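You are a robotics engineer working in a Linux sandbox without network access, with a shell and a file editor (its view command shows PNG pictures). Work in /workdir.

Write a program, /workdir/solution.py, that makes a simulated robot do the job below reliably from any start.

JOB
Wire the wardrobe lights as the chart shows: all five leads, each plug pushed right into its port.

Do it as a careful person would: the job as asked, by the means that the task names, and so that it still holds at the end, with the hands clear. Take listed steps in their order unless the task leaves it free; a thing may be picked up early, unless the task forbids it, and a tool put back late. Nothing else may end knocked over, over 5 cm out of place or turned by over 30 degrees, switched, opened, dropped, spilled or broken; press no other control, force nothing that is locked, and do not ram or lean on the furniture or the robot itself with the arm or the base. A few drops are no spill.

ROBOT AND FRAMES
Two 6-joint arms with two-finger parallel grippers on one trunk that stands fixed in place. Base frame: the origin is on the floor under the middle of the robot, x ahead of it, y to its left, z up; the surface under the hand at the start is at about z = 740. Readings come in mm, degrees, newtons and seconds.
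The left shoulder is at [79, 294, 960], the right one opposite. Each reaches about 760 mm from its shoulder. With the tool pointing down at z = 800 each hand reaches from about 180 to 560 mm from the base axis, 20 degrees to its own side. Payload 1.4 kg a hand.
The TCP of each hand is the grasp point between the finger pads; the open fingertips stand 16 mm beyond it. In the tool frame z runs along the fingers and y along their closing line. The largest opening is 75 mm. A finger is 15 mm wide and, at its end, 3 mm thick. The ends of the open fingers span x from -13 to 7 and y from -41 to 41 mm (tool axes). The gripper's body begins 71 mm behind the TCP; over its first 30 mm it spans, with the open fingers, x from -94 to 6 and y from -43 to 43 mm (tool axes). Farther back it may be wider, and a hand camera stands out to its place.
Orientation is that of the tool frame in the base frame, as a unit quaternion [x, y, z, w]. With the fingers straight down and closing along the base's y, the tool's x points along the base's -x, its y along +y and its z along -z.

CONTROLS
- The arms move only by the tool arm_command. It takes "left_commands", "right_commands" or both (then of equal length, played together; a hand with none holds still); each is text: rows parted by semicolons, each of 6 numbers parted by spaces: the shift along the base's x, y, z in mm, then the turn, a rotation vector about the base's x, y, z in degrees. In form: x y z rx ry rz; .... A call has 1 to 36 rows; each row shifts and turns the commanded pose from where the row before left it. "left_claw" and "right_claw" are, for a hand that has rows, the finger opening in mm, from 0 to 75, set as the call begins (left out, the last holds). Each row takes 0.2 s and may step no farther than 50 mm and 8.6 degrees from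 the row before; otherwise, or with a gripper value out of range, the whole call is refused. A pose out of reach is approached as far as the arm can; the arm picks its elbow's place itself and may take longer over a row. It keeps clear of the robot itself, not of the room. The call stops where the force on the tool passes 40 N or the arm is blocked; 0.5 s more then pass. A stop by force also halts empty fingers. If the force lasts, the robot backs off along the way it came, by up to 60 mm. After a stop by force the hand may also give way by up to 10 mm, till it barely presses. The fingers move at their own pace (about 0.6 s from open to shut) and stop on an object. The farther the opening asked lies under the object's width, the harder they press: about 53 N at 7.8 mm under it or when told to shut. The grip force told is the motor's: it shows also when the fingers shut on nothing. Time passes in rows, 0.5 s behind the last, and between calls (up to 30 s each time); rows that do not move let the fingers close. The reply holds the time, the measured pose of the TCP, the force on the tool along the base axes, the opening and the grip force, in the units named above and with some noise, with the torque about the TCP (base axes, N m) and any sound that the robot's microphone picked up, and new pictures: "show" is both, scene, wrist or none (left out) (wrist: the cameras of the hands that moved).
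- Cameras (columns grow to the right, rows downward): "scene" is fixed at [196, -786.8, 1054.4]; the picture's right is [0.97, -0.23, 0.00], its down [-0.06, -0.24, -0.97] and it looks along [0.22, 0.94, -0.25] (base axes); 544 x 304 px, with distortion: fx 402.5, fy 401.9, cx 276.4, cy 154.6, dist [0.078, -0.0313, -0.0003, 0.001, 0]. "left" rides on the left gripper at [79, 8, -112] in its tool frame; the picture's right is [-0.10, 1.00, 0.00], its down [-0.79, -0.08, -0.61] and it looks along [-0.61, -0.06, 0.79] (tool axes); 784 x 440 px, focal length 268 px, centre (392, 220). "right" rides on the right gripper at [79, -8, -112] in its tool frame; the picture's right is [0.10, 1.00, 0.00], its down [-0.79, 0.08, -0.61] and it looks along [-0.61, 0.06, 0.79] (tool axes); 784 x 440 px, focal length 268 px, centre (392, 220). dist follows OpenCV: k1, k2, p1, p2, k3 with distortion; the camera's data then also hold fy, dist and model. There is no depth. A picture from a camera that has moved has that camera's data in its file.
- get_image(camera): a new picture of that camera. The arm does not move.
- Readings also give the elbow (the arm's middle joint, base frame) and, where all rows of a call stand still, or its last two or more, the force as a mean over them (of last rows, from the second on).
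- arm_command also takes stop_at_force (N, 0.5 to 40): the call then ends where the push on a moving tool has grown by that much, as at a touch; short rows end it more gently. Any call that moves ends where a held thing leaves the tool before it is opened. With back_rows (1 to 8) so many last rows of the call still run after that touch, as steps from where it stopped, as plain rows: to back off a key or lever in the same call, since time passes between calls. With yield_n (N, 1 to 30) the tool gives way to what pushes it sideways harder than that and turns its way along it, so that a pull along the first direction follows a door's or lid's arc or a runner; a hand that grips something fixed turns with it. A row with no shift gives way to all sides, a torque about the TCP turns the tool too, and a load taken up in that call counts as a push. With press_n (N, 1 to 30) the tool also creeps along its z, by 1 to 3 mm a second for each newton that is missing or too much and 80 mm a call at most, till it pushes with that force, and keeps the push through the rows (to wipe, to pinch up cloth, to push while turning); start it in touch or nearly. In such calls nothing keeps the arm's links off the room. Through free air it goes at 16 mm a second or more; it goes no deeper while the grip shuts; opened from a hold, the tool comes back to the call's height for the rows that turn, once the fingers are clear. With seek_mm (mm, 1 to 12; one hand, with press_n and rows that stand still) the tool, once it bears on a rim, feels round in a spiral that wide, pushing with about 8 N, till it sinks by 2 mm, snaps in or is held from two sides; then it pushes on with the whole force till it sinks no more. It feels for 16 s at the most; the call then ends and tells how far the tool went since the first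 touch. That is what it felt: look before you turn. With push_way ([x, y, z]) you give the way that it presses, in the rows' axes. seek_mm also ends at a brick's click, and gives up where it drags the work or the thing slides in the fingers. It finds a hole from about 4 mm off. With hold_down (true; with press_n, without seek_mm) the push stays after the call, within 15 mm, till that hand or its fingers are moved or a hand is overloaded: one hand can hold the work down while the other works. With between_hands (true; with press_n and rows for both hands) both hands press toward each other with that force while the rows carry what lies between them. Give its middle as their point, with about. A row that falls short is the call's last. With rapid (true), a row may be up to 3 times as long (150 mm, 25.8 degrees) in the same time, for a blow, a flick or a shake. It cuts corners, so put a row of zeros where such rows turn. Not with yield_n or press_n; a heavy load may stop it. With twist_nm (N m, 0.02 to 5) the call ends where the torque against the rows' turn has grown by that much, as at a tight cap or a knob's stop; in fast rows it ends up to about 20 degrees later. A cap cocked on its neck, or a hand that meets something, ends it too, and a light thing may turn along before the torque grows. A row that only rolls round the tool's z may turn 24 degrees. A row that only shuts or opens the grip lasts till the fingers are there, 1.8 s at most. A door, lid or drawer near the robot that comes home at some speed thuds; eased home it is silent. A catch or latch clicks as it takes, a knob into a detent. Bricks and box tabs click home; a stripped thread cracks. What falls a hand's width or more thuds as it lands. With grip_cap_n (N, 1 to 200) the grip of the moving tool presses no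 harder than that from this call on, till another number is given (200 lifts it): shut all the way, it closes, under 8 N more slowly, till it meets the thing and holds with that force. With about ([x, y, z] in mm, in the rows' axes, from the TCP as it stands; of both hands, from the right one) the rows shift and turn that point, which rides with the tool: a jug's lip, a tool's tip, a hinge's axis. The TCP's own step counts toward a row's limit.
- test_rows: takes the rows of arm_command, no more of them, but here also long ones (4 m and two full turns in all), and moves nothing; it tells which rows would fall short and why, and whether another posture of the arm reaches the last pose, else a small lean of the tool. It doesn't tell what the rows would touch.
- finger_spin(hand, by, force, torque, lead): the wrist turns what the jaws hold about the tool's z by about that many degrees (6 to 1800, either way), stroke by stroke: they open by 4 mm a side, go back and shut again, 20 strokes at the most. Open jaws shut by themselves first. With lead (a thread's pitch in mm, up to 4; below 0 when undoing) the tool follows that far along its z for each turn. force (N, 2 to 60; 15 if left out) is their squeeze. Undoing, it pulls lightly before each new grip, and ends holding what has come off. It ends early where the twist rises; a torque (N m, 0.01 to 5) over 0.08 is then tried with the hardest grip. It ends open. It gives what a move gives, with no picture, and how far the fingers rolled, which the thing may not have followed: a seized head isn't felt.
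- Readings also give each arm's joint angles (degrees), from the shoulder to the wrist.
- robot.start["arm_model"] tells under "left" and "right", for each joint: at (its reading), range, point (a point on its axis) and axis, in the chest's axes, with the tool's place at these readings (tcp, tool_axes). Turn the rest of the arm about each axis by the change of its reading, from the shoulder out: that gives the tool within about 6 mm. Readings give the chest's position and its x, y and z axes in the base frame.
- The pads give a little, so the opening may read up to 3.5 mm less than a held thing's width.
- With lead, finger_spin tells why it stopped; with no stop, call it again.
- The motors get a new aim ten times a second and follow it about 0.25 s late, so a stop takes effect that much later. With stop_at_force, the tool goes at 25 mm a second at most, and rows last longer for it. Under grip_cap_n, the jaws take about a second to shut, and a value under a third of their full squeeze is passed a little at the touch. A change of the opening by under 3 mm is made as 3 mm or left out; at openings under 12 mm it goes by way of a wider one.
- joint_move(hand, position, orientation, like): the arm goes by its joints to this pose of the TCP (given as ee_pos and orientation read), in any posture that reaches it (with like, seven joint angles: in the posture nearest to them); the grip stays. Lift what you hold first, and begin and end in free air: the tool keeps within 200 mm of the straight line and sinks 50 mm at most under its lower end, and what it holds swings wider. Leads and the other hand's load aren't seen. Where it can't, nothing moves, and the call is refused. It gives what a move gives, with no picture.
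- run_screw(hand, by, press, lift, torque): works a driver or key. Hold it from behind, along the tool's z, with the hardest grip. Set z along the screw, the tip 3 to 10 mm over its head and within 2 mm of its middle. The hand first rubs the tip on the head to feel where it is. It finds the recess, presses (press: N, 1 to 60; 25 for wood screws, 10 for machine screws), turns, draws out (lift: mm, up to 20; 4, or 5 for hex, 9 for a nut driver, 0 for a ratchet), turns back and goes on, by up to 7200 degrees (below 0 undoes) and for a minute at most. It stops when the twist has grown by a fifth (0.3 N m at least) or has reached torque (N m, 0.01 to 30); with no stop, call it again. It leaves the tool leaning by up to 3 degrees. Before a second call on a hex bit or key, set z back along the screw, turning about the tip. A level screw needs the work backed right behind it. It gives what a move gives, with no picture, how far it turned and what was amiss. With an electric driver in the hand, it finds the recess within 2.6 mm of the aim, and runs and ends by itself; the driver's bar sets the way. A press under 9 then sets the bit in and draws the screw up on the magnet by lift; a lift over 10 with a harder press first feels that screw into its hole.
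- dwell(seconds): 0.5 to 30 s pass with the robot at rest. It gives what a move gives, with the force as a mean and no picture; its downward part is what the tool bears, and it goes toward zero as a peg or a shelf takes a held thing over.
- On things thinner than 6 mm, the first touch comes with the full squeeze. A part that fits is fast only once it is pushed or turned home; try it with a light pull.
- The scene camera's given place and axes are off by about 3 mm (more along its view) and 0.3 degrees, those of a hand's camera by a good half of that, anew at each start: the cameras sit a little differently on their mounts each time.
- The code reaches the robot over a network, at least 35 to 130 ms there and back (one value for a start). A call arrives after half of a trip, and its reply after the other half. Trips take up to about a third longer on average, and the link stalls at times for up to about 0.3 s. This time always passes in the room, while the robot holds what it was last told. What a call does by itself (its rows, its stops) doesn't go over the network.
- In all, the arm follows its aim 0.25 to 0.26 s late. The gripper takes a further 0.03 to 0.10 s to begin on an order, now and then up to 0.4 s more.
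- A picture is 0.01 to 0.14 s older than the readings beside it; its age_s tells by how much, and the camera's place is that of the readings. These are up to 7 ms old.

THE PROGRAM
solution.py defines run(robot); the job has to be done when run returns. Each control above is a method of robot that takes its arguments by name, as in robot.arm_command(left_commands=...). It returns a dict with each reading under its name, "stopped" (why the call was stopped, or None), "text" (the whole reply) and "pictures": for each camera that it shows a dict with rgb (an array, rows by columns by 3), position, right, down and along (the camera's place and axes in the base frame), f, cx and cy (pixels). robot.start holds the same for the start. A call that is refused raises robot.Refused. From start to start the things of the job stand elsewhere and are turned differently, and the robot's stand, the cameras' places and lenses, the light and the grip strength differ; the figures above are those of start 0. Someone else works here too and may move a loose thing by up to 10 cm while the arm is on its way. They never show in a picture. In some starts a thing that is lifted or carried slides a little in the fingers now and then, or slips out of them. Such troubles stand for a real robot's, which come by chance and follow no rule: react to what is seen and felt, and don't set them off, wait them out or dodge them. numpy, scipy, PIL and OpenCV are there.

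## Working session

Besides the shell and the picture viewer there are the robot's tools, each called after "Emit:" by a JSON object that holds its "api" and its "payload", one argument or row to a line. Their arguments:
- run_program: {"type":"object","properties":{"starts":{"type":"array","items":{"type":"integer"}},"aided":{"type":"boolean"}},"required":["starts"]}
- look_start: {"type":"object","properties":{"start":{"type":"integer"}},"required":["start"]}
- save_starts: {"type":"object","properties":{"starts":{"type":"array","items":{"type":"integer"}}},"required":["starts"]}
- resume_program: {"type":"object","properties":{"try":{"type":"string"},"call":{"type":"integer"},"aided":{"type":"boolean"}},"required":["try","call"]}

Start 0 reads:
t: 0.0
left_ee_pos: [337.0, 204.1, 962.4]
left_orientation: [0.0, 1.0, -0.004, 0.001]
left_force: [-0.2, 0.1, 0.3]
left_torque: [-0.02, -0.01, 0.0]
left_grip_width: 75.1
left_gripper_force: 0.0
left_joint angles: [16.4, 13.6, 0.0, 93.3, 72.9, 89.5, 16.4]
left_elbow: [139.1, 277.0, 1216.9]
right_ee_pos: [261.1, -77.0, 1010.3]
right_orientation: [-0.001, 1.0, 0.007, 0.0]
right_force: [-0.2, -0.1, -0.2]
right_torque: [0.03, 0.02, 0.01]
right_grip_width: 75.1
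right_gripper_force: 0.1
right_joint angles: [42.0, 13.0, 0.0, 83.2, 83.4, 89.4, 42.0]
right_elbow: [118.9, -246.9, 1217.0]
chest position: [-0.2, -0.1, 960.0]
chest axes: [[1.0, 0.0, 0.0], [0.0, 1.0, 0.0], [0.0, 0.0, 1.0]]
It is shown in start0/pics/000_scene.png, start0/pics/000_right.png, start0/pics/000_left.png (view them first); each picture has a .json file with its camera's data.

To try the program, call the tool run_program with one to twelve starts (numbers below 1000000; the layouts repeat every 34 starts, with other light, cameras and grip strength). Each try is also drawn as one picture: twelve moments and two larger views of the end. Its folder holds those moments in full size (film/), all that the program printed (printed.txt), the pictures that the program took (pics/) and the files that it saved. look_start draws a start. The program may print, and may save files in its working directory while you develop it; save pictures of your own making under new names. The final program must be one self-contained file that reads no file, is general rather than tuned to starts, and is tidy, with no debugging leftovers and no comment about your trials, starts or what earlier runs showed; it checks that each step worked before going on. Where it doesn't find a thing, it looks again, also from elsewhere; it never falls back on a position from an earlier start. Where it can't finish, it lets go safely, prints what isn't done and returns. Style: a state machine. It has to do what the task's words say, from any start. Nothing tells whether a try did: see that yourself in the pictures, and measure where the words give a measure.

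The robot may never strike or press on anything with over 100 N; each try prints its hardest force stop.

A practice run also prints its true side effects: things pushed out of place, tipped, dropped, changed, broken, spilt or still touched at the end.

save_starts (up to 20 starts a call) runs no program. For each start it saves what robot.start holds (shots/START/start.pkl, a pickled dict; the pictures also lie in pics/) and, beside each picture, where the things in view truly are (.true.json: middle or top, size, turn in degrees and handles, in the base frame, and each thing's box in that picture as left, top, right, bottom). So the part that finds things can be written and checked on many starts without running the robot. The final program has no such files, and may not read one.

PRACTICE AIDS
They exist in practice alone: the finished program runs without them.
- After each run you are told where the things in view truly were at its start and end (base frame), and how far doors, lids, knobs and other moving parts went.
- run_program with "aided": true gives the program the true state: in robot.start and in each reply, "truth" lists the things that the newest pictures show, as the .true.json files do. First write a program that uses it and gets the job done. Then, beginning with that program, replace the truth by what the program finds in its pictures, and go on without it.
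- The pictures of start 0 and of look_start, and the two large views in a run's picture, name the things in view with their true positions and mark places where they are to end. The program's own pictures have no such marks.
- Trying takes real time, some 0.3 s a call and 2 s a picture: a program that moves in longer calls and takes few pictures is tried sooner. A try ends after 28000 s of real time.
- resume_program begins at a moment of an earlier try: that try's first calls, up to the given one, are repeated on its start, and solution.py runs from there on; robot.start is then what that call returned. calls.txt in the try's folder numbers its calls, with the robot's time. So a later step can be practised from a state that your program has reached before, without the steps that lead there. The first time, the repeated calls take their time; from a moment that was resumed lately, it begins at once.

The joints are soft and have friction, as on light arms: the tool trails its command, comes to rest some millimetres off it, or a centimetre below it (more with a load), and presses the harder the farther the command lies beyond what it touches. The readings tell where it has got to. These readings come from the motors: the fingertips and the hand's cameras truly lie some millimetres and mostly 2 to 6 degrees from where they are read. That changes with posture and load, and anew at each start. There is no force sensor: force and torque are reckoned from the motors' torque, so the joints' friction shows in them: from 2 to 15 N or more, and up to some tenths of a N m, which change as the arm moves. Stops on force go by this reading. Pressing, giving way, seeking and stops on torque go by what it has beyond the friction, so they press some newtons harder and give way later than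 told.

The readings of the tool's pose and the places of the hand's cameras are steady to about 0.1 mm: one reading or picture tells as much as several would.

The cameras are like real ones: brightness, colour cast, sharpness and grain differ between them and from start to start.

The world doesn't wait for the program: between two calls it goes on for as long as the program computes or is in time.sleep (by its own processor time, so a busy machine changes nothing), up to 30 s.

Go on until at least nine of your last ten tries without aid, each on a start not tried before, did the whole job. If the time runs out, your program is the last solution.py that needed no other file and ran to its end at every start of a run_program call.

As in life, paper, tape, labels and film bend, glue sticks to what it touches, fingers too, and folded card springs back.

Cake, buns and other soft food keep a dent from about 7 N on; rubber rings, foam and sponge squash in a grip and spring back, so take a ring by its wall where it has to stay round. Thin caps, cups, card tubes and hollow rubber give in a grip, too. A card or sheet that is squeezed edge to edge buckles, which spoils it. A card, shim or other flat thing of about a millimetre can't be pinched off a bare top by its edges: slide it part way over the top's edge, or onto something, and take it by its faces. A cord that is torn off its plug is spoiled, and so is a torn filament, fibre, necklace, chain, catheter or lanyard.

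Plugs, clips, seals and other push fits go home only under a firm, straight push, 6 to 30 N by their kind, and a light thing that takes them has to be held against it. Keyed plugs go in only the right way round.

```bash
cd /workdir; ls -laR . | head -50; cat start0/pics/*.json; nproc; free -g; python3 -c "import cv2, scipy, numpy; print(cv2.__version__, scipy.__version__, numpy.__version__)"; python3 --version; pip list 2>/dev/null
```

```text
.:
total 16
drwxr-xr-x  4 agent agent 4096 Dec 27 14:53 .
drwxr-xr-x 22 root  root  4096 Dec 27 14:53 ..
drwxr-xr-x  2 agent agent 4096 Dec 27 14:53 pics
drwxr-xr-x  3 agent agent 4096 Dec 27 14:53 start0

./pics:
total 8
drwxr-xr-x 2 agent agent 4096 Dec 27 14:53 .
drwxr-xr-x 4 agent agent 4096 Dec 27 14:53 ..

./start0:
total 12
drwxr-xr-x 3 agent agent 4096 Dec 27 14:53 .
drwxr-xr-x 4 agent agent 4096 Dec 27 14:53 ..
drwxr-xr-x 2 agent agent 4096 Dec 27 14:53 pics

./start0/pics:
total 1292
drwxr-xr-x 2 agent agent   4096 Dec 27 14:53 .
drwxr-xr-x 3 agent agent   4096 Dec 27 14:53 ..
-rw-r--r-- 1 agent agent    197 Jan  1  1970 000_left.json
-rw-r--r-- 1 agent agent 459699 Jan  1  1970 000_left.png
-rw-r--r-- 1 agent agent    195 Jan  1  1970 000_right.json
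-rw-r--r-- 1 agent agent 554834 Jan  1  1970 000_right.png
-rw-r--r-- 1 agent agent    271 Jan  1  1970 000_scene.json
-rw-r--r-- 1 agent agent 280836 Jan  1  1970 000_scene.png
{"position": [258.6, 213.3, 1075.0], "right": [0.0985, 0.9951, -0.0079], "down": [0.7873, -0.073, 0.6122], "along": [0.6086, -0.0665, -0.7907], "f": 267.9, "cx": 392.0, "cy": 220.0, "age_s": 0.027}{"position": [182.3, -85.6, 1122.9], "right": [-0.0981, 0.9951, 0.015], "down": [0.7885, 0.0686, 0.6112], "along": [0.6072, 0.0717, -0.7913], "f": 267.9, "cx": 392.0, "cy": 220.0, "age_s": 0.041}{"position": [196.0, -786.8, 1054.4], "right": [0.974, -0.2265, 0.0], "down": [-0.0566, -0.2435, -0.9682], "along": [0.2193, 0.9431, -0.25], "f": 402.5, "cx": 276.4, "cy": 154.6, "fy": 401.9, "dist": [0.078, -0.0313, -0.0003, 0.001, 0], "model": "radial", "age_s": 0.073}2
               total        used        free      shared  buff/cache   available
Mem:               3           0           3           0           0           3
Swap:              0           0           0
4.12.0 1.16.1 2.3.5
Python 3.13.15
```

View /workdir/start0/pics/000_scene.png

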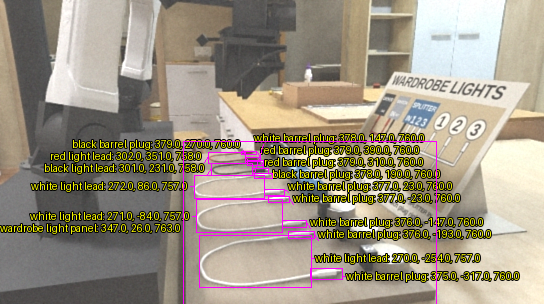

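View /workdir/start0/pics/000_right.png

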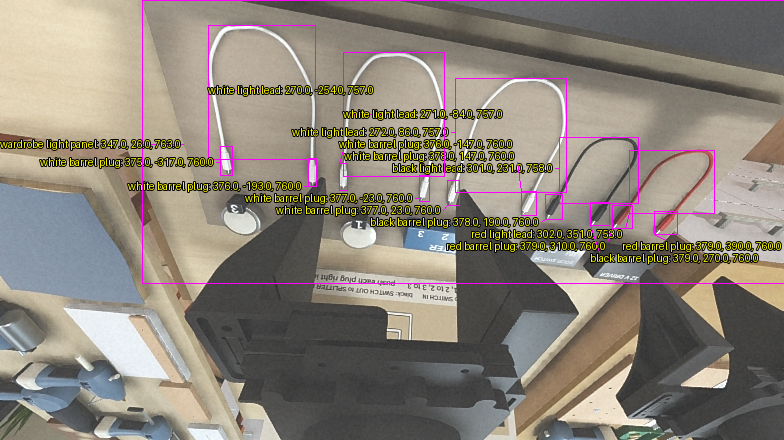

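View /workdir/start0/pics/000_left.png

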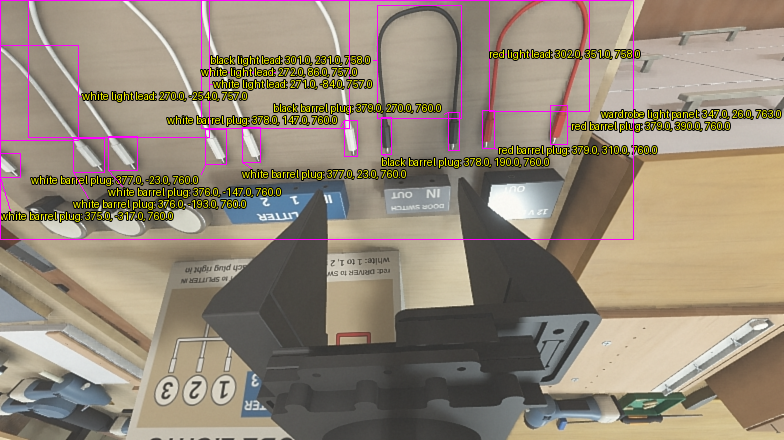

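Emit:
{"api": "save_starts", "payload": {
  "starts": [0,1,2,3,4,5,6,7,8,9,10,11,12,13,14,15,16,17,18,19]
}}

```text
shots/0: start.pkl, pics/000_scene.true.json, pics/000_right.true.json, pics/000_left.true.json
shots/1: start.pkl, pics/000_scene.true.json, pics/000_right.true.json, pics/000_left.true.json
shots/2: start.pkl, pics/000_scene.true.json, pics/000_right.true.json, pics/000_left.true.json
shots/3: start.pkl, pics/000_scene.true.json, pics/000_right.true.json, pics/000_left.true.json
shots/4: start.pkl, pics/000_scene.true.json, pics/000_right.true.json, pics/000_left.true.json
shots/5: start.pkl, pics/000_scene.true.json, pics/000_right.true.json, pics/000_left.true.json
shots/6: start.pkl, pics/000_scene.true.json, pics/000_right.true.json, pics/000_left.true.json
shots/7: start.pkl, pics/000_scene.true.json, pics/000_right.true.json, pics/000_left.true.json
shots/8: start.pkl, pics/000_scene.true.json, pics/000_right.true.json, pics/000_left.true.json
shots/9: start.pkl, pics/000_scene.true.json, pics/000_right.true.json, pics/000_left.true.json
shots/10: start.pkl, pics/000_scene.true.json, pics/000_right.true.json, pics/000_left.true.json
shots/11: start.pkl, pics/000_scene.true.json, pics/000_right.true.json, pics/000_left.true.json
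shots/12: start.pkl, pics/000_scene.true.json, pics/000_right.true.json, pics/000_left.true.json
shots/13: start.pkl, pics/000_scene.true.json, pics/000_right.true.json, pics/000_left.true.json
shots/14: start.pkl, pics/000_scene.true.json, pics/000_right.true.json, pics/000_left.true.json
shots/15: start.pkl, pics/000_scene.true.json, pics/000_right.true.json, pics/000_left.true.json
shots/16: start.pkl, pics/000_scene.true.json, pics/000_right.true.json, pics/000_left.true.json
shots/17: start.pkl, pics/000_scene.true.json, pics/000_right.true.json, pics/000_left.true.json
shots/18: start.pkl, pics/000_scene.true.json, pics/000_right.true.json, pics/000_left.true.json
shots/19: start.pkl, pics/000_scene.true.json, pics/000_right.true.json, pics/000_left.true.json
```

Emit:
{"api": "look_start", "payload": {
  "start": 1
}}

```text
t: 0.0
left_ee_pos: [258.6, 470.9, 987.7]
left_orientation: [-0.003, 1.0, 0.007, 0.001]
left_force: [-0.2, -0.6, 0.6]
left_torque: [0.03, 0.02, -0.03]
left_grip_width: 75.0
left_gripper_force: 0.1
left_joint angles: [-34.9, 4.9, 0.0, 97.7, 76.9, 90.6, -34.6]
left_elbow: [95.0, 323.9, 1223.0]
right_ee_pos: [310.7, -119.3, 962.8]
right_orientation: [-0.003, 1.0, 0.005, 0.001]
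right_force: [0.1, -0.2, 0.8]
right_torque: [0.01, 0.0, 0.0]
right_grip_width: 75.0
right_gripper_force: 0.1
right_joint angles: [31.3, 15.9, 0.0, 90.3, 73.4, 89.6, 31.1]
right_elbow: [139.0, -251.9, 1214.1]
chest position: [0.0, -0.2, 959.8]
chest axes: [[1.0, 0.0, 0.0], [0.0, 1.0, 0.0], [0.0, 0.0, 1.0]]
pictures: runs/002_start1/pics/000_scene.png, runs/002_start1/pics/000_right.png, runs/002_start1/pics/000_left.png
```

```bash
cd /workdir; ls -R shots/0 runs; cat shots/0/pics/000_left.true.json; echo; python3 -c "
import pickle
d=pickle.load(open('shots/0/start.pkl','rb'))
for k,v in d.items():
    if k=='pictures':
        for c,p in v.items():
            print(c,{a:(b.shape if hasattr(b,'shape') else b) for a,b in p.items()})
    else: print(repr(k),v)
"
```

```text
runs:
002_start1

runs/002_start1:
pics

runs/002_start1/pics:
000_left.json
000_left.png
000_right.json
000_right.png
000_scene.json
000_scene.png

shots/0:
pics
start.pkl

shots/0/pics:
000_left.json
000_left.png
000_left.true.json
000_right.json
000_right.png
000_right.true.json
000_scene.json
000_scene.png
000_scene.true.json
{"time_s": 0.0, "things": [{"name": "red light lead", "centre": [302.0, 351.0, 758.0], "corners": [[359.0, 391.0, 760.0], [270.0, 380.0, 757.0], [275.0, 321.0, 757.0], [359.0, 311.0, 760.0]], "top_z": 760.0, "box": [489, 0, 589, 111]}, {"name": "red barrel plug", "centre": [379.0, 390.0, 760.0], "size": [11.0, 11.0, 45.0], "yaw": -90.0, "tilt": 90, "foot_top_z": [755.0, 766.0], "box": [550, 105, 567, 144]}, {"name": "red barrel plug", "centre": [379.0, 310.0, 760.0], "size": [11.0, 11.0, 45.0], "yaw": -90.0, "tilt": 90, "foot_top_z": [755.0, 766.0], "box": [482, 110, 494, 148]}, {"name": "black light lead", "centre": [301.0, 231.0, 758.0], "corners": [[358.0, 271.0, 760.0],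 [269.0, 260.0, 757.0], [272.0, 198.0, 757.0], [358.0, 191.0, 760.0]], "top_z": 760.0, "box": [377, 5, 461, 118]}, {"name": "black barrel plug", "centre": [379.0, 270.0, 760.0], "size": [11.0, 11.0, 45.0], "yaw": -90.0, "tilt": 90, "foot_top_z": [755.0, 766.0], "box": [448, 112, 459, 150]}, {"name": "black barrel plug", "centre": [378.0, 190.0, 760.0], "size": [11.0, 11.0, 45.0], "yaw": -90.0, "tilt": 90, "foot_top_z": [755.0, 766.0], "box": [381, 117, 391, 154]}, {"name": "white light lead", "centre": [272.0, 86.0, 757.0], "corners": [[358.0, 148.0, 760.0], [223.0, 122.0, 757.0], [219.0, 49.0, 757.0], [357.0, 24.0, 760.0]], "top_z": 760.0, "box": [201, 0, 349, 128]}, {"name": "white barrel plug", "centre": [378.0, 147.0, 760.0], "size": [11.0, 11.0, 45.0], "yaw": -90.0, "tilt": 90, "foot_top_z": [755.0, 766.0], "box": [344, 120, 357, 156]}, {"name": "white barrel plug", "centre": [377.0, 23.0, 760.0], "size": [11.0, 11.0, 45.0], "yaw": -90.0, "tilt": 90, "foot_top_z": [755.0, 766.0], "box": [242, 127, 260, 162]}, {"name": "white light lead", "centre": [271.0, -84.0, 757.0], "corners": [[357.0, -22.0, 760.0], [222.0, -48.0, 757.0], [218.0, -121.0, 757.0], [356.0, -146.0, 760.0]], "top_z": 760.0, "box": [28, 0, 209, 137]}, {"name": "white barrel plug", "centre": [377.0, -23.0, 760.0], "size": [11.0, 11.0, 45.0], "yaw": -90.0, "tilt": 90, "foot_top_z": [755.0, 766.0], "box": [205, 129, 226, 164]}, {"name": "white barrel plug", "centre": [376.0, -147.0, 760.0], "size": [11.0, 11.0, 45.0], "yaw": -90.0, "tilt": 90, "foot_top_z": [755.0, 766.0], "box": [108, 136, 137, 170]}, {"name": "white light lead", "centre": [270.0, -254.0, 757.0], "corners": [[356.0, -192.0, 760.0], [221.0, -218.0, 757.0], [217.0, -291.0, 757.0], [355.0, -316.0, 760.0]], "top_z": 760.0, "box": [0, 45, 78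, 140]}, {"name": "white barrel plug", "centre": [376.0, -193.0, 760.0], "size": [11.0, 11.0, 45.0], "yaw": -90.0, "tilt": 90, "foot_top_z": [755.0, 766.0], "box": [73, 138, 104, 172]}, {"name": "white barrel plug", "centre": [375.0, -317.0, 760.0], "size": [11.0, 11.0, 45.0], "yaw": -90.0, "tilt": 90, "foot_top_z": [755.0, 766.0], "box": [0, 153, 20, 177]}, {"name": "wardrobe light panel", "centre": [347.0, 26.0, 763.0], "size": [800.0, 320.0, 47.0], "yaw": -90.0, "tilt": 0, "foot_top_z": [740.0, 787.0], "box": [0, 0, 633, 239]}]}
'stopped' None
'text' t: 0.0
left_ee_pos: [337.0, 204.1, 962.4]
left_orientation: [0.0, 1.0, -0.004, 0.001]
left_force: [-0.2, 0.1, 0.3]
left_torque: [-0.02, -0.01, 0.0]
left_grip_width: 75.1
left_gripper_force: 0.0
left_joint angles: [16.4, 13.6, 0.0, 93.3, 72.9, 89.5, 16.4]
left_elbow: [139.1, 277.0, 1216.9]
right_ee_pos: [261.1, -77.0, 1010.3]
right_orientation: [-0.001, 1.0, 0.007, 0.0]
right_force: [-0.2, -0.1, -0.2]
right_torque: [0.03, 0.02, 0.01]
right_grip_width: 75.1
right_gripper_force: 0.1
right_joint angles: [42.0, 13.0, 0.0, 83.2, 83.4, 89.4, 42.0]
right_elbow: [118.9, -246.9, 1217.0]
chest position: [-0.2, -0.1, 960.0]
chest axes: [[1.0, 0.0, 0.0], [0.0, 1.0, 0.0], [0.0, 0.0, 1.0]]
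't' 0.0
'left_ee_pos' [337.0, 204.1, 962.4]
'left_orientation' [0.0, 1.0, -0.004, 0.001]
'left_force' [-0.2, 0.1, 0.3]
'left_torque' [-0.02, -0.01, 0.0]
'left_grip_width' 75.1
'left_gripper_force' 0.0
'left_joint angles' [16.4, 13.6, 0.0, 93.3, 72.9, 89.5, 16.4]
'left_elbow' [139.1, 277.0, 1216.9]
'right_ee_pos' [261.1, -77.0, 1010.3]
'right_orientation' [-0.001, 1.0, 0.007, 0.0]
'right_force' [-0.2, -0.1, -0.2]
'right_torque' [0.03, 0.02, 0.01]
'right_grip_width' 75.1
'right_gripper_force' 0.1
'right_joint angles' [42.0, 13.0, 0.0, 83.2, 83.4, 89.4, 42.0]
'right_elbow' [118.9, -246.9, 1217.0]
'chest position' [-0.2, -0.1, 960.0]
'chest axes' [[1.0, 0.0, 0.0], [0.0, 1.0, 0.0], [0.0, 0.0, 1.0]]
scene {'position': (3,), 'right': (3,), 'down': (3,), 'along': (3,), 'f': 402.5, 'cx': 276.4, 'cy': 154.6, 'fy': 401.9, 'dist': (5,), 'model': 'radial', 'age_s': 0.073, 'rgb': (304, 544, 3)}
right {'position': (3,), 'right': (3,), 'down': (3,), 'along': (3,), 'f': 267.9, 'cx': 392.0, 'cy': 220.0, 'age_s': 0.041, 'rgb': (440, 784, 3)}
left {'position': (3,), 'right': (3,), 'down': (3,), 'along': (3,), 'f': 267.9, 'cx': 392.0, 'cy': 220.0, 'age_s': 0.027, 'rgb': (440, 784, 3)}
'arm_model' {'left': {'at': [16.41, 13.64, 0.0, 93.28, 72.86, 89.51, 16.37], 'range': [[-148.0, 173.0], [-88.0, 118.0], [0.0, 0.0], [2.0, 175.0], [-88.0, 88.0], [2.0, 178.0], [-118.0, 118.0]], 'point': [[60.0, 300.0, -40.9], [79.2, 294.3, 0.0], [79.2, 294.3, 0.0], [138.9, 276.7, 256.6], [380.5, 205.6, 242.6], [418.7, 194.3, 168.8], [380.8, 205.2, 133.3]], 'axis': [[0.0, 0.0, -1.0], [0.2826, 0.9592, 0.0], [0.0, 0.0, 0.0], [0.2826, 0.9592, 0.0], [0.2826, 0.9592, 0.0], [0.9592, -0.2826, 0.0038], [-0.0012, 0.0093, 1.0]], 'slides': [False, False, False, False, False, False, False], 'tcp': [337.0, 204.0, 2.3], 'tool_axes':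 [[-1.0, 0.0008, -0.0012], [0.0008, 1.0, -0.0093], [0.0012, -0.0093, -1.0]]}, 'right': {'at': [42.04, 12.98, 0.0, 83.16, 83.37, 89.42, 41.99], 'range': [[-148.0, 173.0], [-88.0, 118.0], [0.0, 0.0], [2.0, 175.0], [-88.0, 88.0], [2.0, 178.0], [-118.0, 118.0]], 'point': [[60.0, -300.0, -40.9], [74.8, -286.6, 0.0], [74.8, -286.6, 0.0], [118.9, -246.9, 257.3], [304.6, -79.5, 290.7], [334.4, -52.6, 217.1], [305.0, -78.6, 181.4]], 'axis': [[0.0, 0.0, 1.0], [-0.6696, 0.7427, 0.0], [0.0, 0.0, 0.0], [-0.6696, 0.7427, 0.0], [-0.6696, 0.7427, 0.0], [-0.7427, -0.6696, -0.0086], [-0.0004, 0.0133, -0.9999]], 'slides': [False, False, False, False, False, False, False], 'tcp': [261.0, -76.9, 50.5], 'tool_axes': [[-1.0, -0.0009, 0.0004], [-0.0009, 0.9999, 0.0133], [-0.0004, 0.0133, -0.9999]]}}
```

View /workdir/runs/002_start1/pics/000_scene.png

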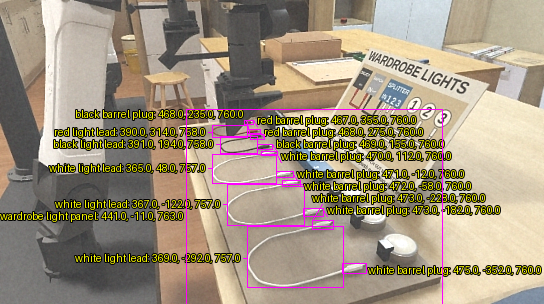

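Emit:
{"api": "save_starts", "payload": {
  "starts": [20,21,22,23,24,25,26,27,28,29,30,31,32,33]
}}

```text
shots/20: start.pkl, pics/000_scene.true.json, pics/000_right.true.json, pics/000_left.true.json
shots/21: start.pkl, pics/000_scene.true.json, pics/000_right.true.json, pics/000_left.true.json
shots/22: start.pkl, pics/000_scene.true.json, pics/000_right.true.json, pics/000_left.true.json
shots/23: start.pkl, pics/000_scene.true.json, pics/000_right.true.json, pics/000_left.true.json
shots/24: start.pkl, pics/000_scene.true.json, pics/000_right.true.json, pics/000_left.true.json
shots/25: start.pkl, pics/000_scene.true.json, pics/000_right.true.json, pics/000_left.true.json
shots/26: start.pkl, pics/000_scene.true.json, pics/000_right.true.json, pics/000_left.true.json
shots/27: start.pkl, pics/000_scene.true.json, pics/000_right.true.json, pics/000_left.true.json
shots/28: start.pkl, pics/000_scene.true.json, pics/000_right.true.json, pics/000_left.true.json
shots/29: start.pkl, pics/000_scene.true.json, pics/000_right.true.json, pics/000_left.true.json
shots/30: start.pkl, pics/000_scene.true.json, pics/000_right.true.json, pics/000_left.true.json
shots/31: start.pkl, pics/000_scene.true.json, pics/000_right.true.json, pics/000_left.true.json
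shots/32: start.pkl, pics/000_scene.true.json, pics/000_right.true.json, pics/000_left.true.json
shots/33: start.pkl, pics/000_scene.true.json, pics/000_right.true.json, pics/000_left.true.json
```

```bash
cd /workdir; cat > summ.py <<'E'
import json,pickle,glob,numpy as np
for s in range(34):
    try: d=pickle.load(open(f'shots/{s}/start.pkl','rb'))
    except Exception as e: continue
    T={}
    for c in ['scene','left','right']:
        for t in json.load(open(f'shots/{s}/pics/000_{c}.true.json'))['things']:
            T[(t['name'],tuple(t['centre']))]=t
    pan=[t for t in T.values() if 'panel' in t['name']][0]
    pl=sorted([t for t in T.values() if 'plug' in t['name']],key=lambda t:-t['centre'][1])
    other=set(t['name'] for t in T.values() if 'plug' not in t['name'] and 'lead' not in t['name'] and 'panel' not in t['name'])
    print(s,pan['centre'],pan['size'],pan['yaw'],'L',d['left_ee_pos'],'R',d['right_ee_pos'],d['chest position'],other)
    print('    ',' '.join(f"{t['name'][0]}({t['centre'][0]-pan['centre'][0]:.0f},{t['centre'][1]-pan['centre'][1]:.0f},{t['centre'][2]:.0f},{t['yaw']:.0f})" for t in pl))
    print('    ',d['pictures']['scene']['position'],d['pictures']['left']['f'],d['pictures']['right']['f'],d['pictures']['left'].get('dist'))
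E
python3 summ.py
```

```text
0 [347.0, 26.0, 763.0] [800.0, 320.0, 47.0] -90.0 L [337.0, 204.1, 962.4] R [261.1, -77.0, 1010.3] [-0.2, -0.1, 960.0] set()
     r(32,364,760,-90) r(32,284,760,-90) b(32,244,760,-90) b(31,164,760,-90) w(31,121,760,-90) w(30,-3,760,-90) w(30,-49,760,-90) w(29,-173,760,-90) w(29,-219,760,-90) w(28,-343,760,-90)
     [ 196.  -786.8 1054.4] 267.9 267.9 None
1 [441.0, -11.0, 763.0] [800.0, 320.0, 47.0] -89.0 L [258.6, 470.9, 987.7] R [310.7, -119.3, 962.8] [0.0, -0.2, 959.8] set()
     r(26,366,760,-89) r(27,286,760,-89) b(27,246,760,-89) b(28,166,760,-89) w(29,123,760,-89) w(30,-1,760,-89) w(31,-47,760,-89) w(32,-171,760,-89) w(32,-217,760,-89) w(34,-341,760,-89)
     [ 200.1 -767.9 1221.4] 267.9 267.9 None
2 [349.0, -32.0, 763.0] [800.0, 320.0, 47.0] -89.0 L [315.7, 104.1, 963.0] R [311.1, -128.7, 964.9] [0.1, -0.1, 960.0] set()
     r(26,365,760,-89) r(27,285,760,-89) b(27,245,760,-89) b(28,165,760,-89) w(29,122,760,-89) w(30,-2,760,-89) w(31,-48,760,-89) w(33,-172,760,-89) w(33,-218,760,-89) w(35,-342,760,-89)
     [ 280.3 -845.8 1099.7] 267.9 267.9 None
3 [385.0, -59.0, 763.0] [800.0, 320.0, 47.0] -90.0 L [312.7, 120.0, 985.2] R [351.6, -181.2, 962.5] [0.0, 0.2, 960.0] set()
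     r(30,365,760,-90) r(30,285,760,-90) b(30,245,760,-90) b(30,165,760,-90) w(30,122,760,-90) w(30,-2,760,-90) w(30,-48,760,-90) w(31,-172,760,-90) w(31,-218,760,-90) w(31,-342,760,-90)
     [ -118.1 -1309.6  1762.6] 267.9 267.9 None
4 [367.0, -18.0, 763.0] [800.0, 320.0, 47.0] -90.0 L [291.2, 162.7, 997.9] R [268.8, -452.9, 998.1] [0.0, 0.2, 959.9] set()
     r(29,365,760,-90) r(29,285,760,-90) b(30,245,760,-90) b(30,165,760,-90) w(30,122,760,-90) w(30,-2,760,-90) w(30,-48,760,-90) w(30,-172,760,-90) w(30,-218,760,-90) w(30,-342,760,-90)
     [  15.   -32.9 1753.3] 267.9 267.9 None
5 [347.0, -136.0, 763.0] [800.0, 320.0, 47.0] -88.0 L [272.6, 25.1, 963.2] R [288.5, -267.7, 1026.6] [0.0, 0.2, 960.1] set()
     r(17,366,760,-88) r(20,286,760,-88) b(22,246,760,-88) b(25,166,760,-88) w(26,123,760,-88) w(30,-1,760,-88) w(32,-47,760,-88) w(36,-171,760,-88) w(38,-217,760,-88) w(42,-340,760,-88)
     [  31.2 -898.  1093.6] 267.9 267.9 None
6 [395.0, -63.0, 763.0] [800.0, 320.0, 47.0] -91.0 L [321.3, 86.3, 963.2] R [303.4, -135.9, 1014.2] [-0.1, 0.0, 960.0] set()
     r(38,364,760,-91) r(37,284,760,-91) b(36,244,760,-91) b(34,164,760,-91) w(33,121,760,-91) w(30,-3,760,-91) w(29,-49,760,-91) w(27,-173,760,-91) w(26,-219,760,-91) w(23,-343,760,-91)
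     [ 134.3 -846.8 1095.9] 267.9 267.9 None
7 [394.0, 38.0, 763.0] [800.0, 320.0, 47.0] -92.0 L [275.3, 190.7, 1025.9] R [262.2, -80.2, 997.5] [-0.1, -0.0, 959.9] set()
     r(43,364,760,-92) r(40,284,760,-92) b(39,244,760,-92) b(36,164,760,-92) w(35,121,760,-92) w(30,-3,760,-92) w(29,-49,760,-92) w(25,-173,760,-92) w(23,-219,760,-92) w(19,-343,760,-92)
     [  20.2 -697.3 1143.1] 267.9 267.9 NoneTraceback (most recent call last):
  File "/workdir/summ.py", line 9, in <module>
    pan=[t for t in T.values() if 'panel' in t['name']][0]
        ~~~~~~~~~~~~~~~~~~~~~~~~~~~~~~~~~~~~~~~~~~~~~~~^^^
IndexError: list index out of range
```

```bash
cd /workdir; cat > summ.py <<'E'
import json,pickle,glob,numpy as np
for s in range(34):
    try: d=pickle.load(open(f'shots/{s}/start.pkl','rb'))
    except Exception as e: continue
    T={}
    for c in ['scene','left','right']:
        for t in json.load(open(f'shots/{s}/pics/000_{c}.true.json'))['things']:
            T[(t['name'],tuple(t['centre']))]=t
    pan=[t for t in T.values() if 'panel' in t['name']]
    pl=sorted([t for t in T.values() if 'plug' in t['name']],key=lambda t:-t['centre'][1])
    other=set(t['name'] for t in T.values() if 'plug' not in t['name'] and 'lead' not in t['name'] and 'panel' not in t['name'])
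    print(s,[(p['name'],p['centre'],p['size'],p['yaw']) for p in pan],'L',d['left_ee_pos'],'R',d['right_ee_pos'],other, d['pictures']['scene']['position'])
    print('    ',' '.join(f"{t['name'][0]}({t['centre'][0]:.0f},{t['centre'][1]:.0f},{t['centre'][2]:.0f},{t['yaw']:.0f})" for t in pl))
E
python3 summ.py
```

```text
0 [('wardrobe light panel', [347.0, 26.0, 763.0], [800.0, 320.0, 47.0], -90.0)] L [337.0, 204.1, 962.4] R [261.1, -77.0, 1010.3] set() [ 196.  -786.8 1054.4]
     r(379,390,760,-90) r(379,310,760,-90) b(379,270,760,-90) b(378,190,760,-90) w(378,147,760,-90) w(377,23,760,-90) w(377,-23,760,-90) w(376,-147,760,-90) w(376,-193,760,-90) w(375,-317,760,-90)
1 [('wardrobe light panel', [441.0, -11.0, 763.0], [800.0, 320.0, 47.0], -89.0)] L [258.6, 470.9, 987.7] R [310.7, -119.3, 962.8] set() [ 200.1 -767.9 1221.4]
     r(467,355,760,-89) r(468,275,760,-89) b(468,235,760,-89) b(469,155,760,-89) w(470,112,760,-89) w(471,-12,760,-89) w(472,-58,760,-89) w(473,-182,760,-89) w(473,-228,760,-89) w(475,-352,760,-89)
2 [('wardrobe light panel', [349.0, -32.0, 763.0], [800.0, 320.0, 47.0], -89.0)] L [315.7, 104.1, 963.0] R [311.1, -128.7, 964.9] set() [ 280.3 -845.8 1099.7]
     r(375,333,760,-89) r(376,253,760,-89) b(376,213,760,-89) b(377,133,760,-89) w(378,90,760,-89) w(379,-34,760,-89) w(380,-80,760,-89) w(382,-204,760,-89) w(382,-250,760,-89) w(384,-374,760,-89)
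3 [('wardrobe light panel', [385.0, -59.0, 763.0], [800.0, 320.0, 47.0], -90.0)] L [312.7, 120.0, 985.2] R [351.6, -181.2, 962.5] set() [ -118.1 -1309.6  1762.6]
     r(415,306,760,-90) r(415,226,760,-90) b(415,186,760,-90) b(415,106,760,-90) w(415,63,760,-90) w(415,-61,760,-90) w(415,-107,760,-90) w(416,-231,760,-90) w(416,-277,760,-90) w(416,-401,760,-90)
4 [('wardrobe light panel', [367.0, -18.0, 763.0], [800.0, 320.0, 47.0], -90.0)] L [291.2, 162.7, 997.9] R [268.8, -452.9, 998.1] set() [  15.   -32.9 1753.3]
     r(396,347,760,-90) r(396,267,760,-90) b(397,227,760,-90) b(397,147,760,-90) w(397,104,760,-90) w(397,-20,760,-90) w(397,-66,760,-90) w(397,-190,760,-90) w(397,-236,760,-90) w(397,-360,760,-90)
5 [('wardrobe light panel', [347.0, -136.0, 763.0], [800.0, 320.0, 47.0], -88.0)] L [272.6, 25.1, 963.2] R [288.5, -267.7, 1026.6] set() [  31.2 -898.  1093.6]
     r(364,230,760,-88) r(367,150,760,-88) b(369,110,760,-88) b(372,30,760,-88) w(373,-13,760,-88) w(377,-137,760,-88) w(379,-183,760,-88) w(383,-307,760,-88) w(385,-353,760,-88) w(389,-476,760,-88)
6 [('wardrobe light panel', [395.0, -63.0, 763.0], [800.0, 320.0, 47.0], -91.0)] L [321.3, 86.3, 963.2] R [303.4, -135.9, 1014.2] set() [ 134.3 -846.8 1095.9]
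     r(433,301,760,-91) r(432,221,760,-91) b(431,181,760,-91) b(429,101,760,-91) w(428,58,760,-91) w(425,-66,760,-91) w(424,-112,760,-91) w(422,-236,760,-91) w(421,-282,760,-91) w(418,-406,760,-91)
7 [('wardrobe light panel', [394.0, 38.0, 763.0], [800.0, 320.0, 47.0], -92.0)] L [275.3, 190.7, 1025.9] R [262.2, -80.2, 997.5] set() [  20.2 -697.3 1143.1]
     r(437,402,760,-92) r(434,322,760,-92) b(433,282,760,-92) b(430,202,760,-92) w(429,159,760,-92) w(424,35,760,-92) w(423,-11,760,-92) w(419,-135,760,-92) w(417,-181,760,-92) w(413,-305,760,-92)
8 [] L [282.6, 434.9, 961.2] R [240.1, -487.8, 993.7] set() [ 177.1  508.5 1679.2]
     r(469,260,760,-90) r(469,180,760,-90) b(469,140,760,-90) b(470,60,760,-90) w(470,17,760,-90) w(470,-107,760,-90) w(471,-153,760,-90) w(471,-277,760,-90) w(472,-323,760,-90) w(472,-447,760,-90)
9 [('wardrobe light panel', [381.0, -121.0, 763.0], [800.0, 320.0, 47.0], -90.0)] L [285.6, 429.7, 1011.8] R [332.5, -214.3, 962.1] set() [ -15.4 -843.3 1068.2]
     r(410,244,760,-90) r(410,164,760,-90) b(410,124,760,-90) b(410,44,760,-90) w(411,1,760,-90) w(411,-123,760,-90) w(411,-169,760,-90) w(411,-293,760,-90) w(412,-339,760,-90) w(412,-463,760,-90)
10 [('wardrobe light panel', [346.0, 12.0, 763.0], [800.0, 320.0, 47.0], -93.0)] L [251.4, 103.9, 1021.4] R [319.0, -95.7, 962.7] set() [ 298.1 -783.3 1193.7]
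     r(395,375,760,-93) r(391,295,760,-93) b(389,255,760,-93) b(385,175,760,-93) w(383,132,760,-93) w(377,8,760,-93) w(374,-38,760,-93) w(368,-162,760,-93) w(366,-208,760,-93) w(359,-331,760,-93)
11 [('wardrobe light panel', [463.0, -127.0, 763.0], [800.0, 320.0, 47.0], -89.0)] L [292.6, 418.8, 960.7] R [282.2, -178.3, 1015.8] set() [-169.3 -950.  1551.6]
     r(489,239,760,-89) r(490,159,760,-89) b(490,119,760,-89) b(491,39,760,-89) w(491,-4,760,-89) w(493,-128,760,-89) w(493,-174,760,-89) w(495,-298,760,-89) w(495,-344,760,-89) w(497,-468,760,-89)
12 [('wardrobe light panel', [386.0, 12.0, 763.0], [800.0, 320.0, 47.0], -90.0)] L [337.2, 203.7, 982.9] R [305.7, -134.1, 962.3] set() [ 126.2 -775.4 1057.2]
     r(417,377,760,-90) r(417,297,760,-90) b(417,257,760,-90) b(417,177,760,-90) w(417,134,760,-90) w(417,10,760,-90) w(417,-36,760,-90) w(416,-160,760,-90) w(416,-206,760,-90) w(416,-330,760,-90)
13 [('wardrobe light panel', [382.0, -31.0, 763.0], [800.0, 320.0, 47.0], -89.0)] L [270.1, 452.1, 991.0] R [300.8, -147.5, 962.5] set() [ -36.2 -722.9 1132.5]
     r(406,335,760,-89) r(408,255,760,-89) b(408,215,760,-89) b(410,135,760,-89) w(410,92,760,-89) w(413,-32,760,-89) w(413,-78,760,-89) w(415,-202,760,-89) w(416,-248,760,-89) w(418,-372,760,-89)
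14 [('wardrobe light panel', [460.0, -171.0, 763.0], [800.0, 320.0, 47.0], -90.0)] L [293.8, 413.6, 959.9] R [328.3, -218.7, 962.5] set() [ -148.4 -1022.3  1554. ]
     r(488,194,760,-90) r(489,114,760,-90) b(489,74,760,-90) b(490,-6,760,-90) w(490,-49,760,-90) w(491,-173,760,-90) w(491,-219,760,-90) w(492,-343,760,-90) w(492,-389,760,-90) w(493,-513,760,-90)
15 [('wardrobe light panel', [446.0, -165.0, 763.0], [800.0, 320.0, 47.0], -87.0)] L [292.1, 413.0, 959.0] R [347.8, -300.3, 962.2] set() [ -44.2 -811.8 1191.6]
     r(458,201,760,-87) r(462,121,760,-87) b(464,81,760,-87) b(468,1,760,-87) w(470,-42,760,-87) w(476,-166,760,-87) w(479,-212,760,-87) w(485,-336,760,-87) w(487,-382,760,-87) w(493,-505,760,-87)
16 [('wardrobe light panel', [430.0, -35.0, 763.0], [800.0, 320.0, 47.0], -90.0)] L [269.9, 453.5, 961.1] R [341.9, -196.9, 963.0] set() [ -115.9 -1307.2  1716.2]
     r(458,331,760,-90) r(459,251,760,-90) b(459,211,760,-90) b(460,131,760,-90) w(460,88,760,-90) w(461,-36,760,-90) w(461,-82,760,-90) w(461,-206,760,-90) w(462,-252,760,-90) w(462,-376,760,-90)
17 [('wardrobe light panel', [398.0, 59.0, 763.0], [800.0, 320.0, 47.0], -90.0)] L [322.7, 225.5, 998.6] R [281.2, -431.6, 959.4] set() [  76.8  -27.6 1777.9]
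     r(425,425,760,-90) r(426,345,760,-89) b(426,305,760,-90) b(427,225,760,-89) w(427,182,760,-90) w(428,58,760,-90) w(429,12,760,-90) w(430,-112,760,-90) w(430,-158,760,-90) w(431,-282,760,-90)
18 [('wardrobe light panel', [408.0, 42.0, 763.0], [800.0, 320.0, 47.0], -89.0)] L [297.7, 148.4, 1029.1] R [317.8, -100.4, 963.0] set() [  69.7 -707.5 1109.5]
     r(430,407,760,-89) r(432,327,760,-89) b(433,287,760,-89) b(435,207,760,-89) w(436,164,760,-89) w(439,40,760,-89) w(440,-6,760,-89) w(442,-130,760,-89) w(443,-176,760,-89) w(446,-300,760,-89)
19 [('wardrobe light panel', [354.0, 62.0, 763.0], [800.0, 320.0, 47.0], -91.0)] L [332.9, 211.5, 962.3] R [320.9, -90.6, 962.7] set() [ -19.7 -690.1 1070.2]
     r(390,427,760,-91) r(389,347,760,-91) b(388,307,760,-91) b(387,227,760,-91) w(386,184,760,-91) w(384,60,760,-91) w(383,14,760,-91) w(381,-110,760,-91) w(380,-156,760,-91) w(378,-280,760,-91)
20 [('wardrobe light panel', [360.0, -23.0, 763.0], [800.0, 320.0, 47.0], -89.0)] L [345.0, 188.8, 962.7] R [318.4, -95.8, 962.7] set() [  39.4 -655.8 1381.9]
     r(386,342,760,-89) r(387,262,760,-89) b(388,222,760,-89) b(388,142,760,-89) w(389,99,760,-89) w(390,-25,760,-89) w(391,-71,760,-89) w(392,-195,760,-89) w(392,-241,760,-89) w(394,-365,760,-89)
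21 [('wardrobe light panel', [441.0, -13.0, 763.0], [800.0, 320.0, 47.0], -88.0)] L [309.5, 122.5, 1005.3] R [301.7, -141.2, 962.8] set() [ 109.4 -752.8 1136.6]
     r(461,353,760,-88) r(463,273,760,-88) b(465,233,760,-88) b(467,153,760,-88) w(468,110,760,-88) w(472,-14,760,-88) w(473,-60,760,-88) w(477,-184,760,-88) w(478,-230,760,-88) w(482,-354,760,-88)
22 [('wardrobe light panel', [437.0, -37.0, 763.0], [800.0, 320.0, 47.0], -90.0)] L [270.5, 454.3, 960.7] R [304.9, -132.6, 961.9] set() [ 154.1 -813.3 1057.7]
     r(466,328,760,-90) r(466,248,760,-90) b(466,208,760,-90) b(467,128,760,-90) w(467,85,760,-90) w(467,-39,760,-90) w(468,-85,760,-90) w(468,-209,760,-90) w(468,-255,760,-90) w(469,-379,760,-90)
23 [('wardrobe light panel', [440.0, 74.0, 763.0], [800.0, 320.0, 47.0], -91.0)] L [240.4, 486.7, 961.0] R [257.2, -94.7, 997.8] set() [ 142.3 -679.4 1193.4]
     r(478,438,760,-91) r(477,358,760,-91) b(476,318,760,-91) b(474,238,760,-91) w(473,195,760,-91) w(470,71,760,-91) w(469,25,760,-91) w(467,-99,760,-91) w(466,-145,760,-91) w(463,-269,760,-91)
24 [('wardrobe light panel', [348.0, -113.0, 763.0], [800.0, 320.0, 47.0], -92.0)] L [267.5, 49.4, 963.7] R [288.4, -167.6, 1025.2] set() [ 198.9 -918.2 1090.5]
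     r(388,251,760,-92) r(386,171,760,-91) b(385,131,760,-92) b(383,51,760,-91) w(382,8,760,-92) w(379,-116,760,-92) w(377,-162,760,-92) w(374,-286,760,-92) w(373,-332,760,-92) w(370,-456,760,-92)
25 [('wardrobe light panel', [391.0, -72.0, 763.0], [800.0, 320.0, 47.0], -91.0)] L [282.7, 432.8, 982.5] R [322.3, -229.8, 961.9] set() [ -98.  -935.8 1591.8]
     r(425,292,760,-91) r(424,212,760,-91) b(424,172,760,-91) b(423,92,760,-91) w(422,49,760,-91) w(421,-75,760,-91) w(420,-121,760,-91) w(419,-245,760,-91) w(418,-291,760,-91) w(417,-415,760,-91)
26 [('wardrobe light panel', [346.0, 26.0, 763.0], [800.0, 320.0, 47.0], -91.0)] L [342.0, 196.1, 963.1] R [316.3, -102.2, 962.7] set() [  66.9 -731.1 1148.1]
     r(383,391,760,-91) r(382,311,760,-91) b(381,271,760,-91) b(380,191,760,-91) w(379,148,760,-91) w(376,24,760,-91) w(375,-22,760,-91) w(373,-146,760,-91) w(372,-192,760,-91) w(370,-316,760,-91)
27 [('wardrobe light panel', [349.0, 7.0, 763.0], [800.0, 320.0, 47.0], -90.0)] L [308.9, 123.3, 962.6] R [259.1, -82.3, 1010.1] set() [  -2.6  757.2 1165.4]
     r(381,372,760,-90) r(381,292,760,-90) b(381,252,760,-90) b(380,172,760,-90) w(380,129,760,-90) w(379,5,760,-90) w(379,-41,760,-90) w(378,-165,760,-90) w(378,-211,760,-90) w(377,-335,760,-90)
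28 [('wardrobe light panel', [445.0, -50.0, 763.0], [800.0, 320.0, 47.0], -91.0)] L [271.9, 454.2, 959.5] R [340.3, -199.6, 962.8] set() [   8.9 -755.6 1094.1]
     r(482,314,760,-91) r(480,234,760,-91) b(480,194,760,-91) b(478,114,760,-91) w(477,71,760,-91) w(475,-53,760,-91) w(474,-99,760,-91) w(471,-223,760,-91) w(470,-269,760,-91) w(468,-393,760,-91)
29 [('wardrobe light panel', [455.0, 10.0, 763.0], [800.0, 320.0, 47.0], -91.0)] L [340.6, 198.2, 962.8] R [254.8, -95.6, 1024.5] set() [ 139.5 -749.5 1119.8]
     r(494,374,760,-91) r(492,294,760,-91) b(491,254,760,-91) b(489,174,760,-91) w(488,131,760,-91) w(485,7,760,-91) w(484,-39,760,-91) w(481,-163,760,-91) w(480,-209,760,-91) w(477,-333,760,-91)
30 [('wardrobe light panel', [360.0, -45.0, 763.0], [800.0, 320.0, 47.0], -89.0)] L [305.0, 135.0, 962.7] R [312.1, -118.6, 1000.5] set() [ 127.9  768.2 1121.8]
     r(383,321,760,-89) r(384,241,760,-89) b(385,201,760,-89) b(387,121,760,-89) w(388,78,760,-89) w(390,-46,760,-89) w(391,-92,760,-89) w(394,-216,760,-89) w(395,-262,760,-89) w(397,-386,760,-89)
31 [('wardrobe light panel', [399.0, 4.0, 763.0], [800.0, 320.0, 47.0], -91.0)] L [352.3, 179.0, 962.4] R [312.6, -117.2, 962.4] set() [ -144.6 -1236.   1771.1]
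     r(436,369,760,-91) r(434,289,760,-91) b(433,249,760,-91) b(432,169,760,-91) w(431,126,760,-91) w(429,2,760,-91) w(428,-44,760,-91) w(425,-168,760,-91) w(425,-214,760,-91) w(422,-338,760,-91)
32 [('wardrobe light panel', [336.0, -22.0, 763.0], [800.0, 320.0, 47.0], -91.0)] L [261.0, 81.3, 996.9] R [290.7, -163.0, 1007.5] set() [  37.5 -790.7 1094.2]
     r(370,342,760,-91) r(369,262,760,-90) b(368,222,760,-91) b(368,142,760,-90) w(367,99,760,-91) w(366,-25,760,-91) w(366,-71,760,-91) w(364,-195,760,-91) w(364,-241,760,-91) w(363,-365,760,-91)
33 [('wardrobe light panel', [347.0, 21.0, 763.0], [800.0, 320.0, 47.0], -87.0)] L [304.1, 135.6, 962.7] R [312.8, -113.0, 962.7] set() [  12.4  700.1 1328.2]
     r(358,387,760,-87) r(363,307,760,-87) b(365,267,760,-87) b(369,187,760,-87) w(371,144,760,-87) w(378,21,760,-87) w(380,-25,760,-87) w(387,-149,760,-87) w(389,-195,760,-87) w(396,-319,760,-87)
```

```bash
cd /workdir; cat > mont.py <<'E'
import sys,cv2,numpy as np
def mont(files,out,cols=2,scale=1.0,rot=False):
    ims=[]
    for f in files:
        im=cv2.imread(f) if isinstance(f,str) else f
        if rot: im=im[::-1,::-1]
        if scale!=1: im=cv2.resize(im,None,fx=scale,fy=scale,interpolation=cv2.INTER_CUBIC if scale>1 else cv2.INTER_AREA)
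        ims.append(im)
    h=max(i.shape[0] for i in ims);w=max(i.shape[1] for i in ims)
    rows=(len(ims)+cols-1)//cols
    M=np.zeros((rows*h,cols*w,3),np.uint8)
    for k,i in enumerate(ims):
        M[k//cols*h:k//cols*h+i.shape[0],k%cols*w:k%cols*w+i.shape[1]]=i
    cv2.imwrite(out,M)
if __name__=='__main__':
    mont(sys.argv[5:],sys.argv[1],int(sys.argv[2]),float(sys.argv[3]),sys.argv[4]=='1')
E
mkdir -p v; python3 mont.py v/a.png 2 1 1 shots/{0,5,10,19,24,33}/pics/000_right.png;  python3 mont.py v/b.png 3 1 0 shots/{0,4,8,17,20,27,30,33,21}/pics/000_scene.png
```

```text
(no output)
```

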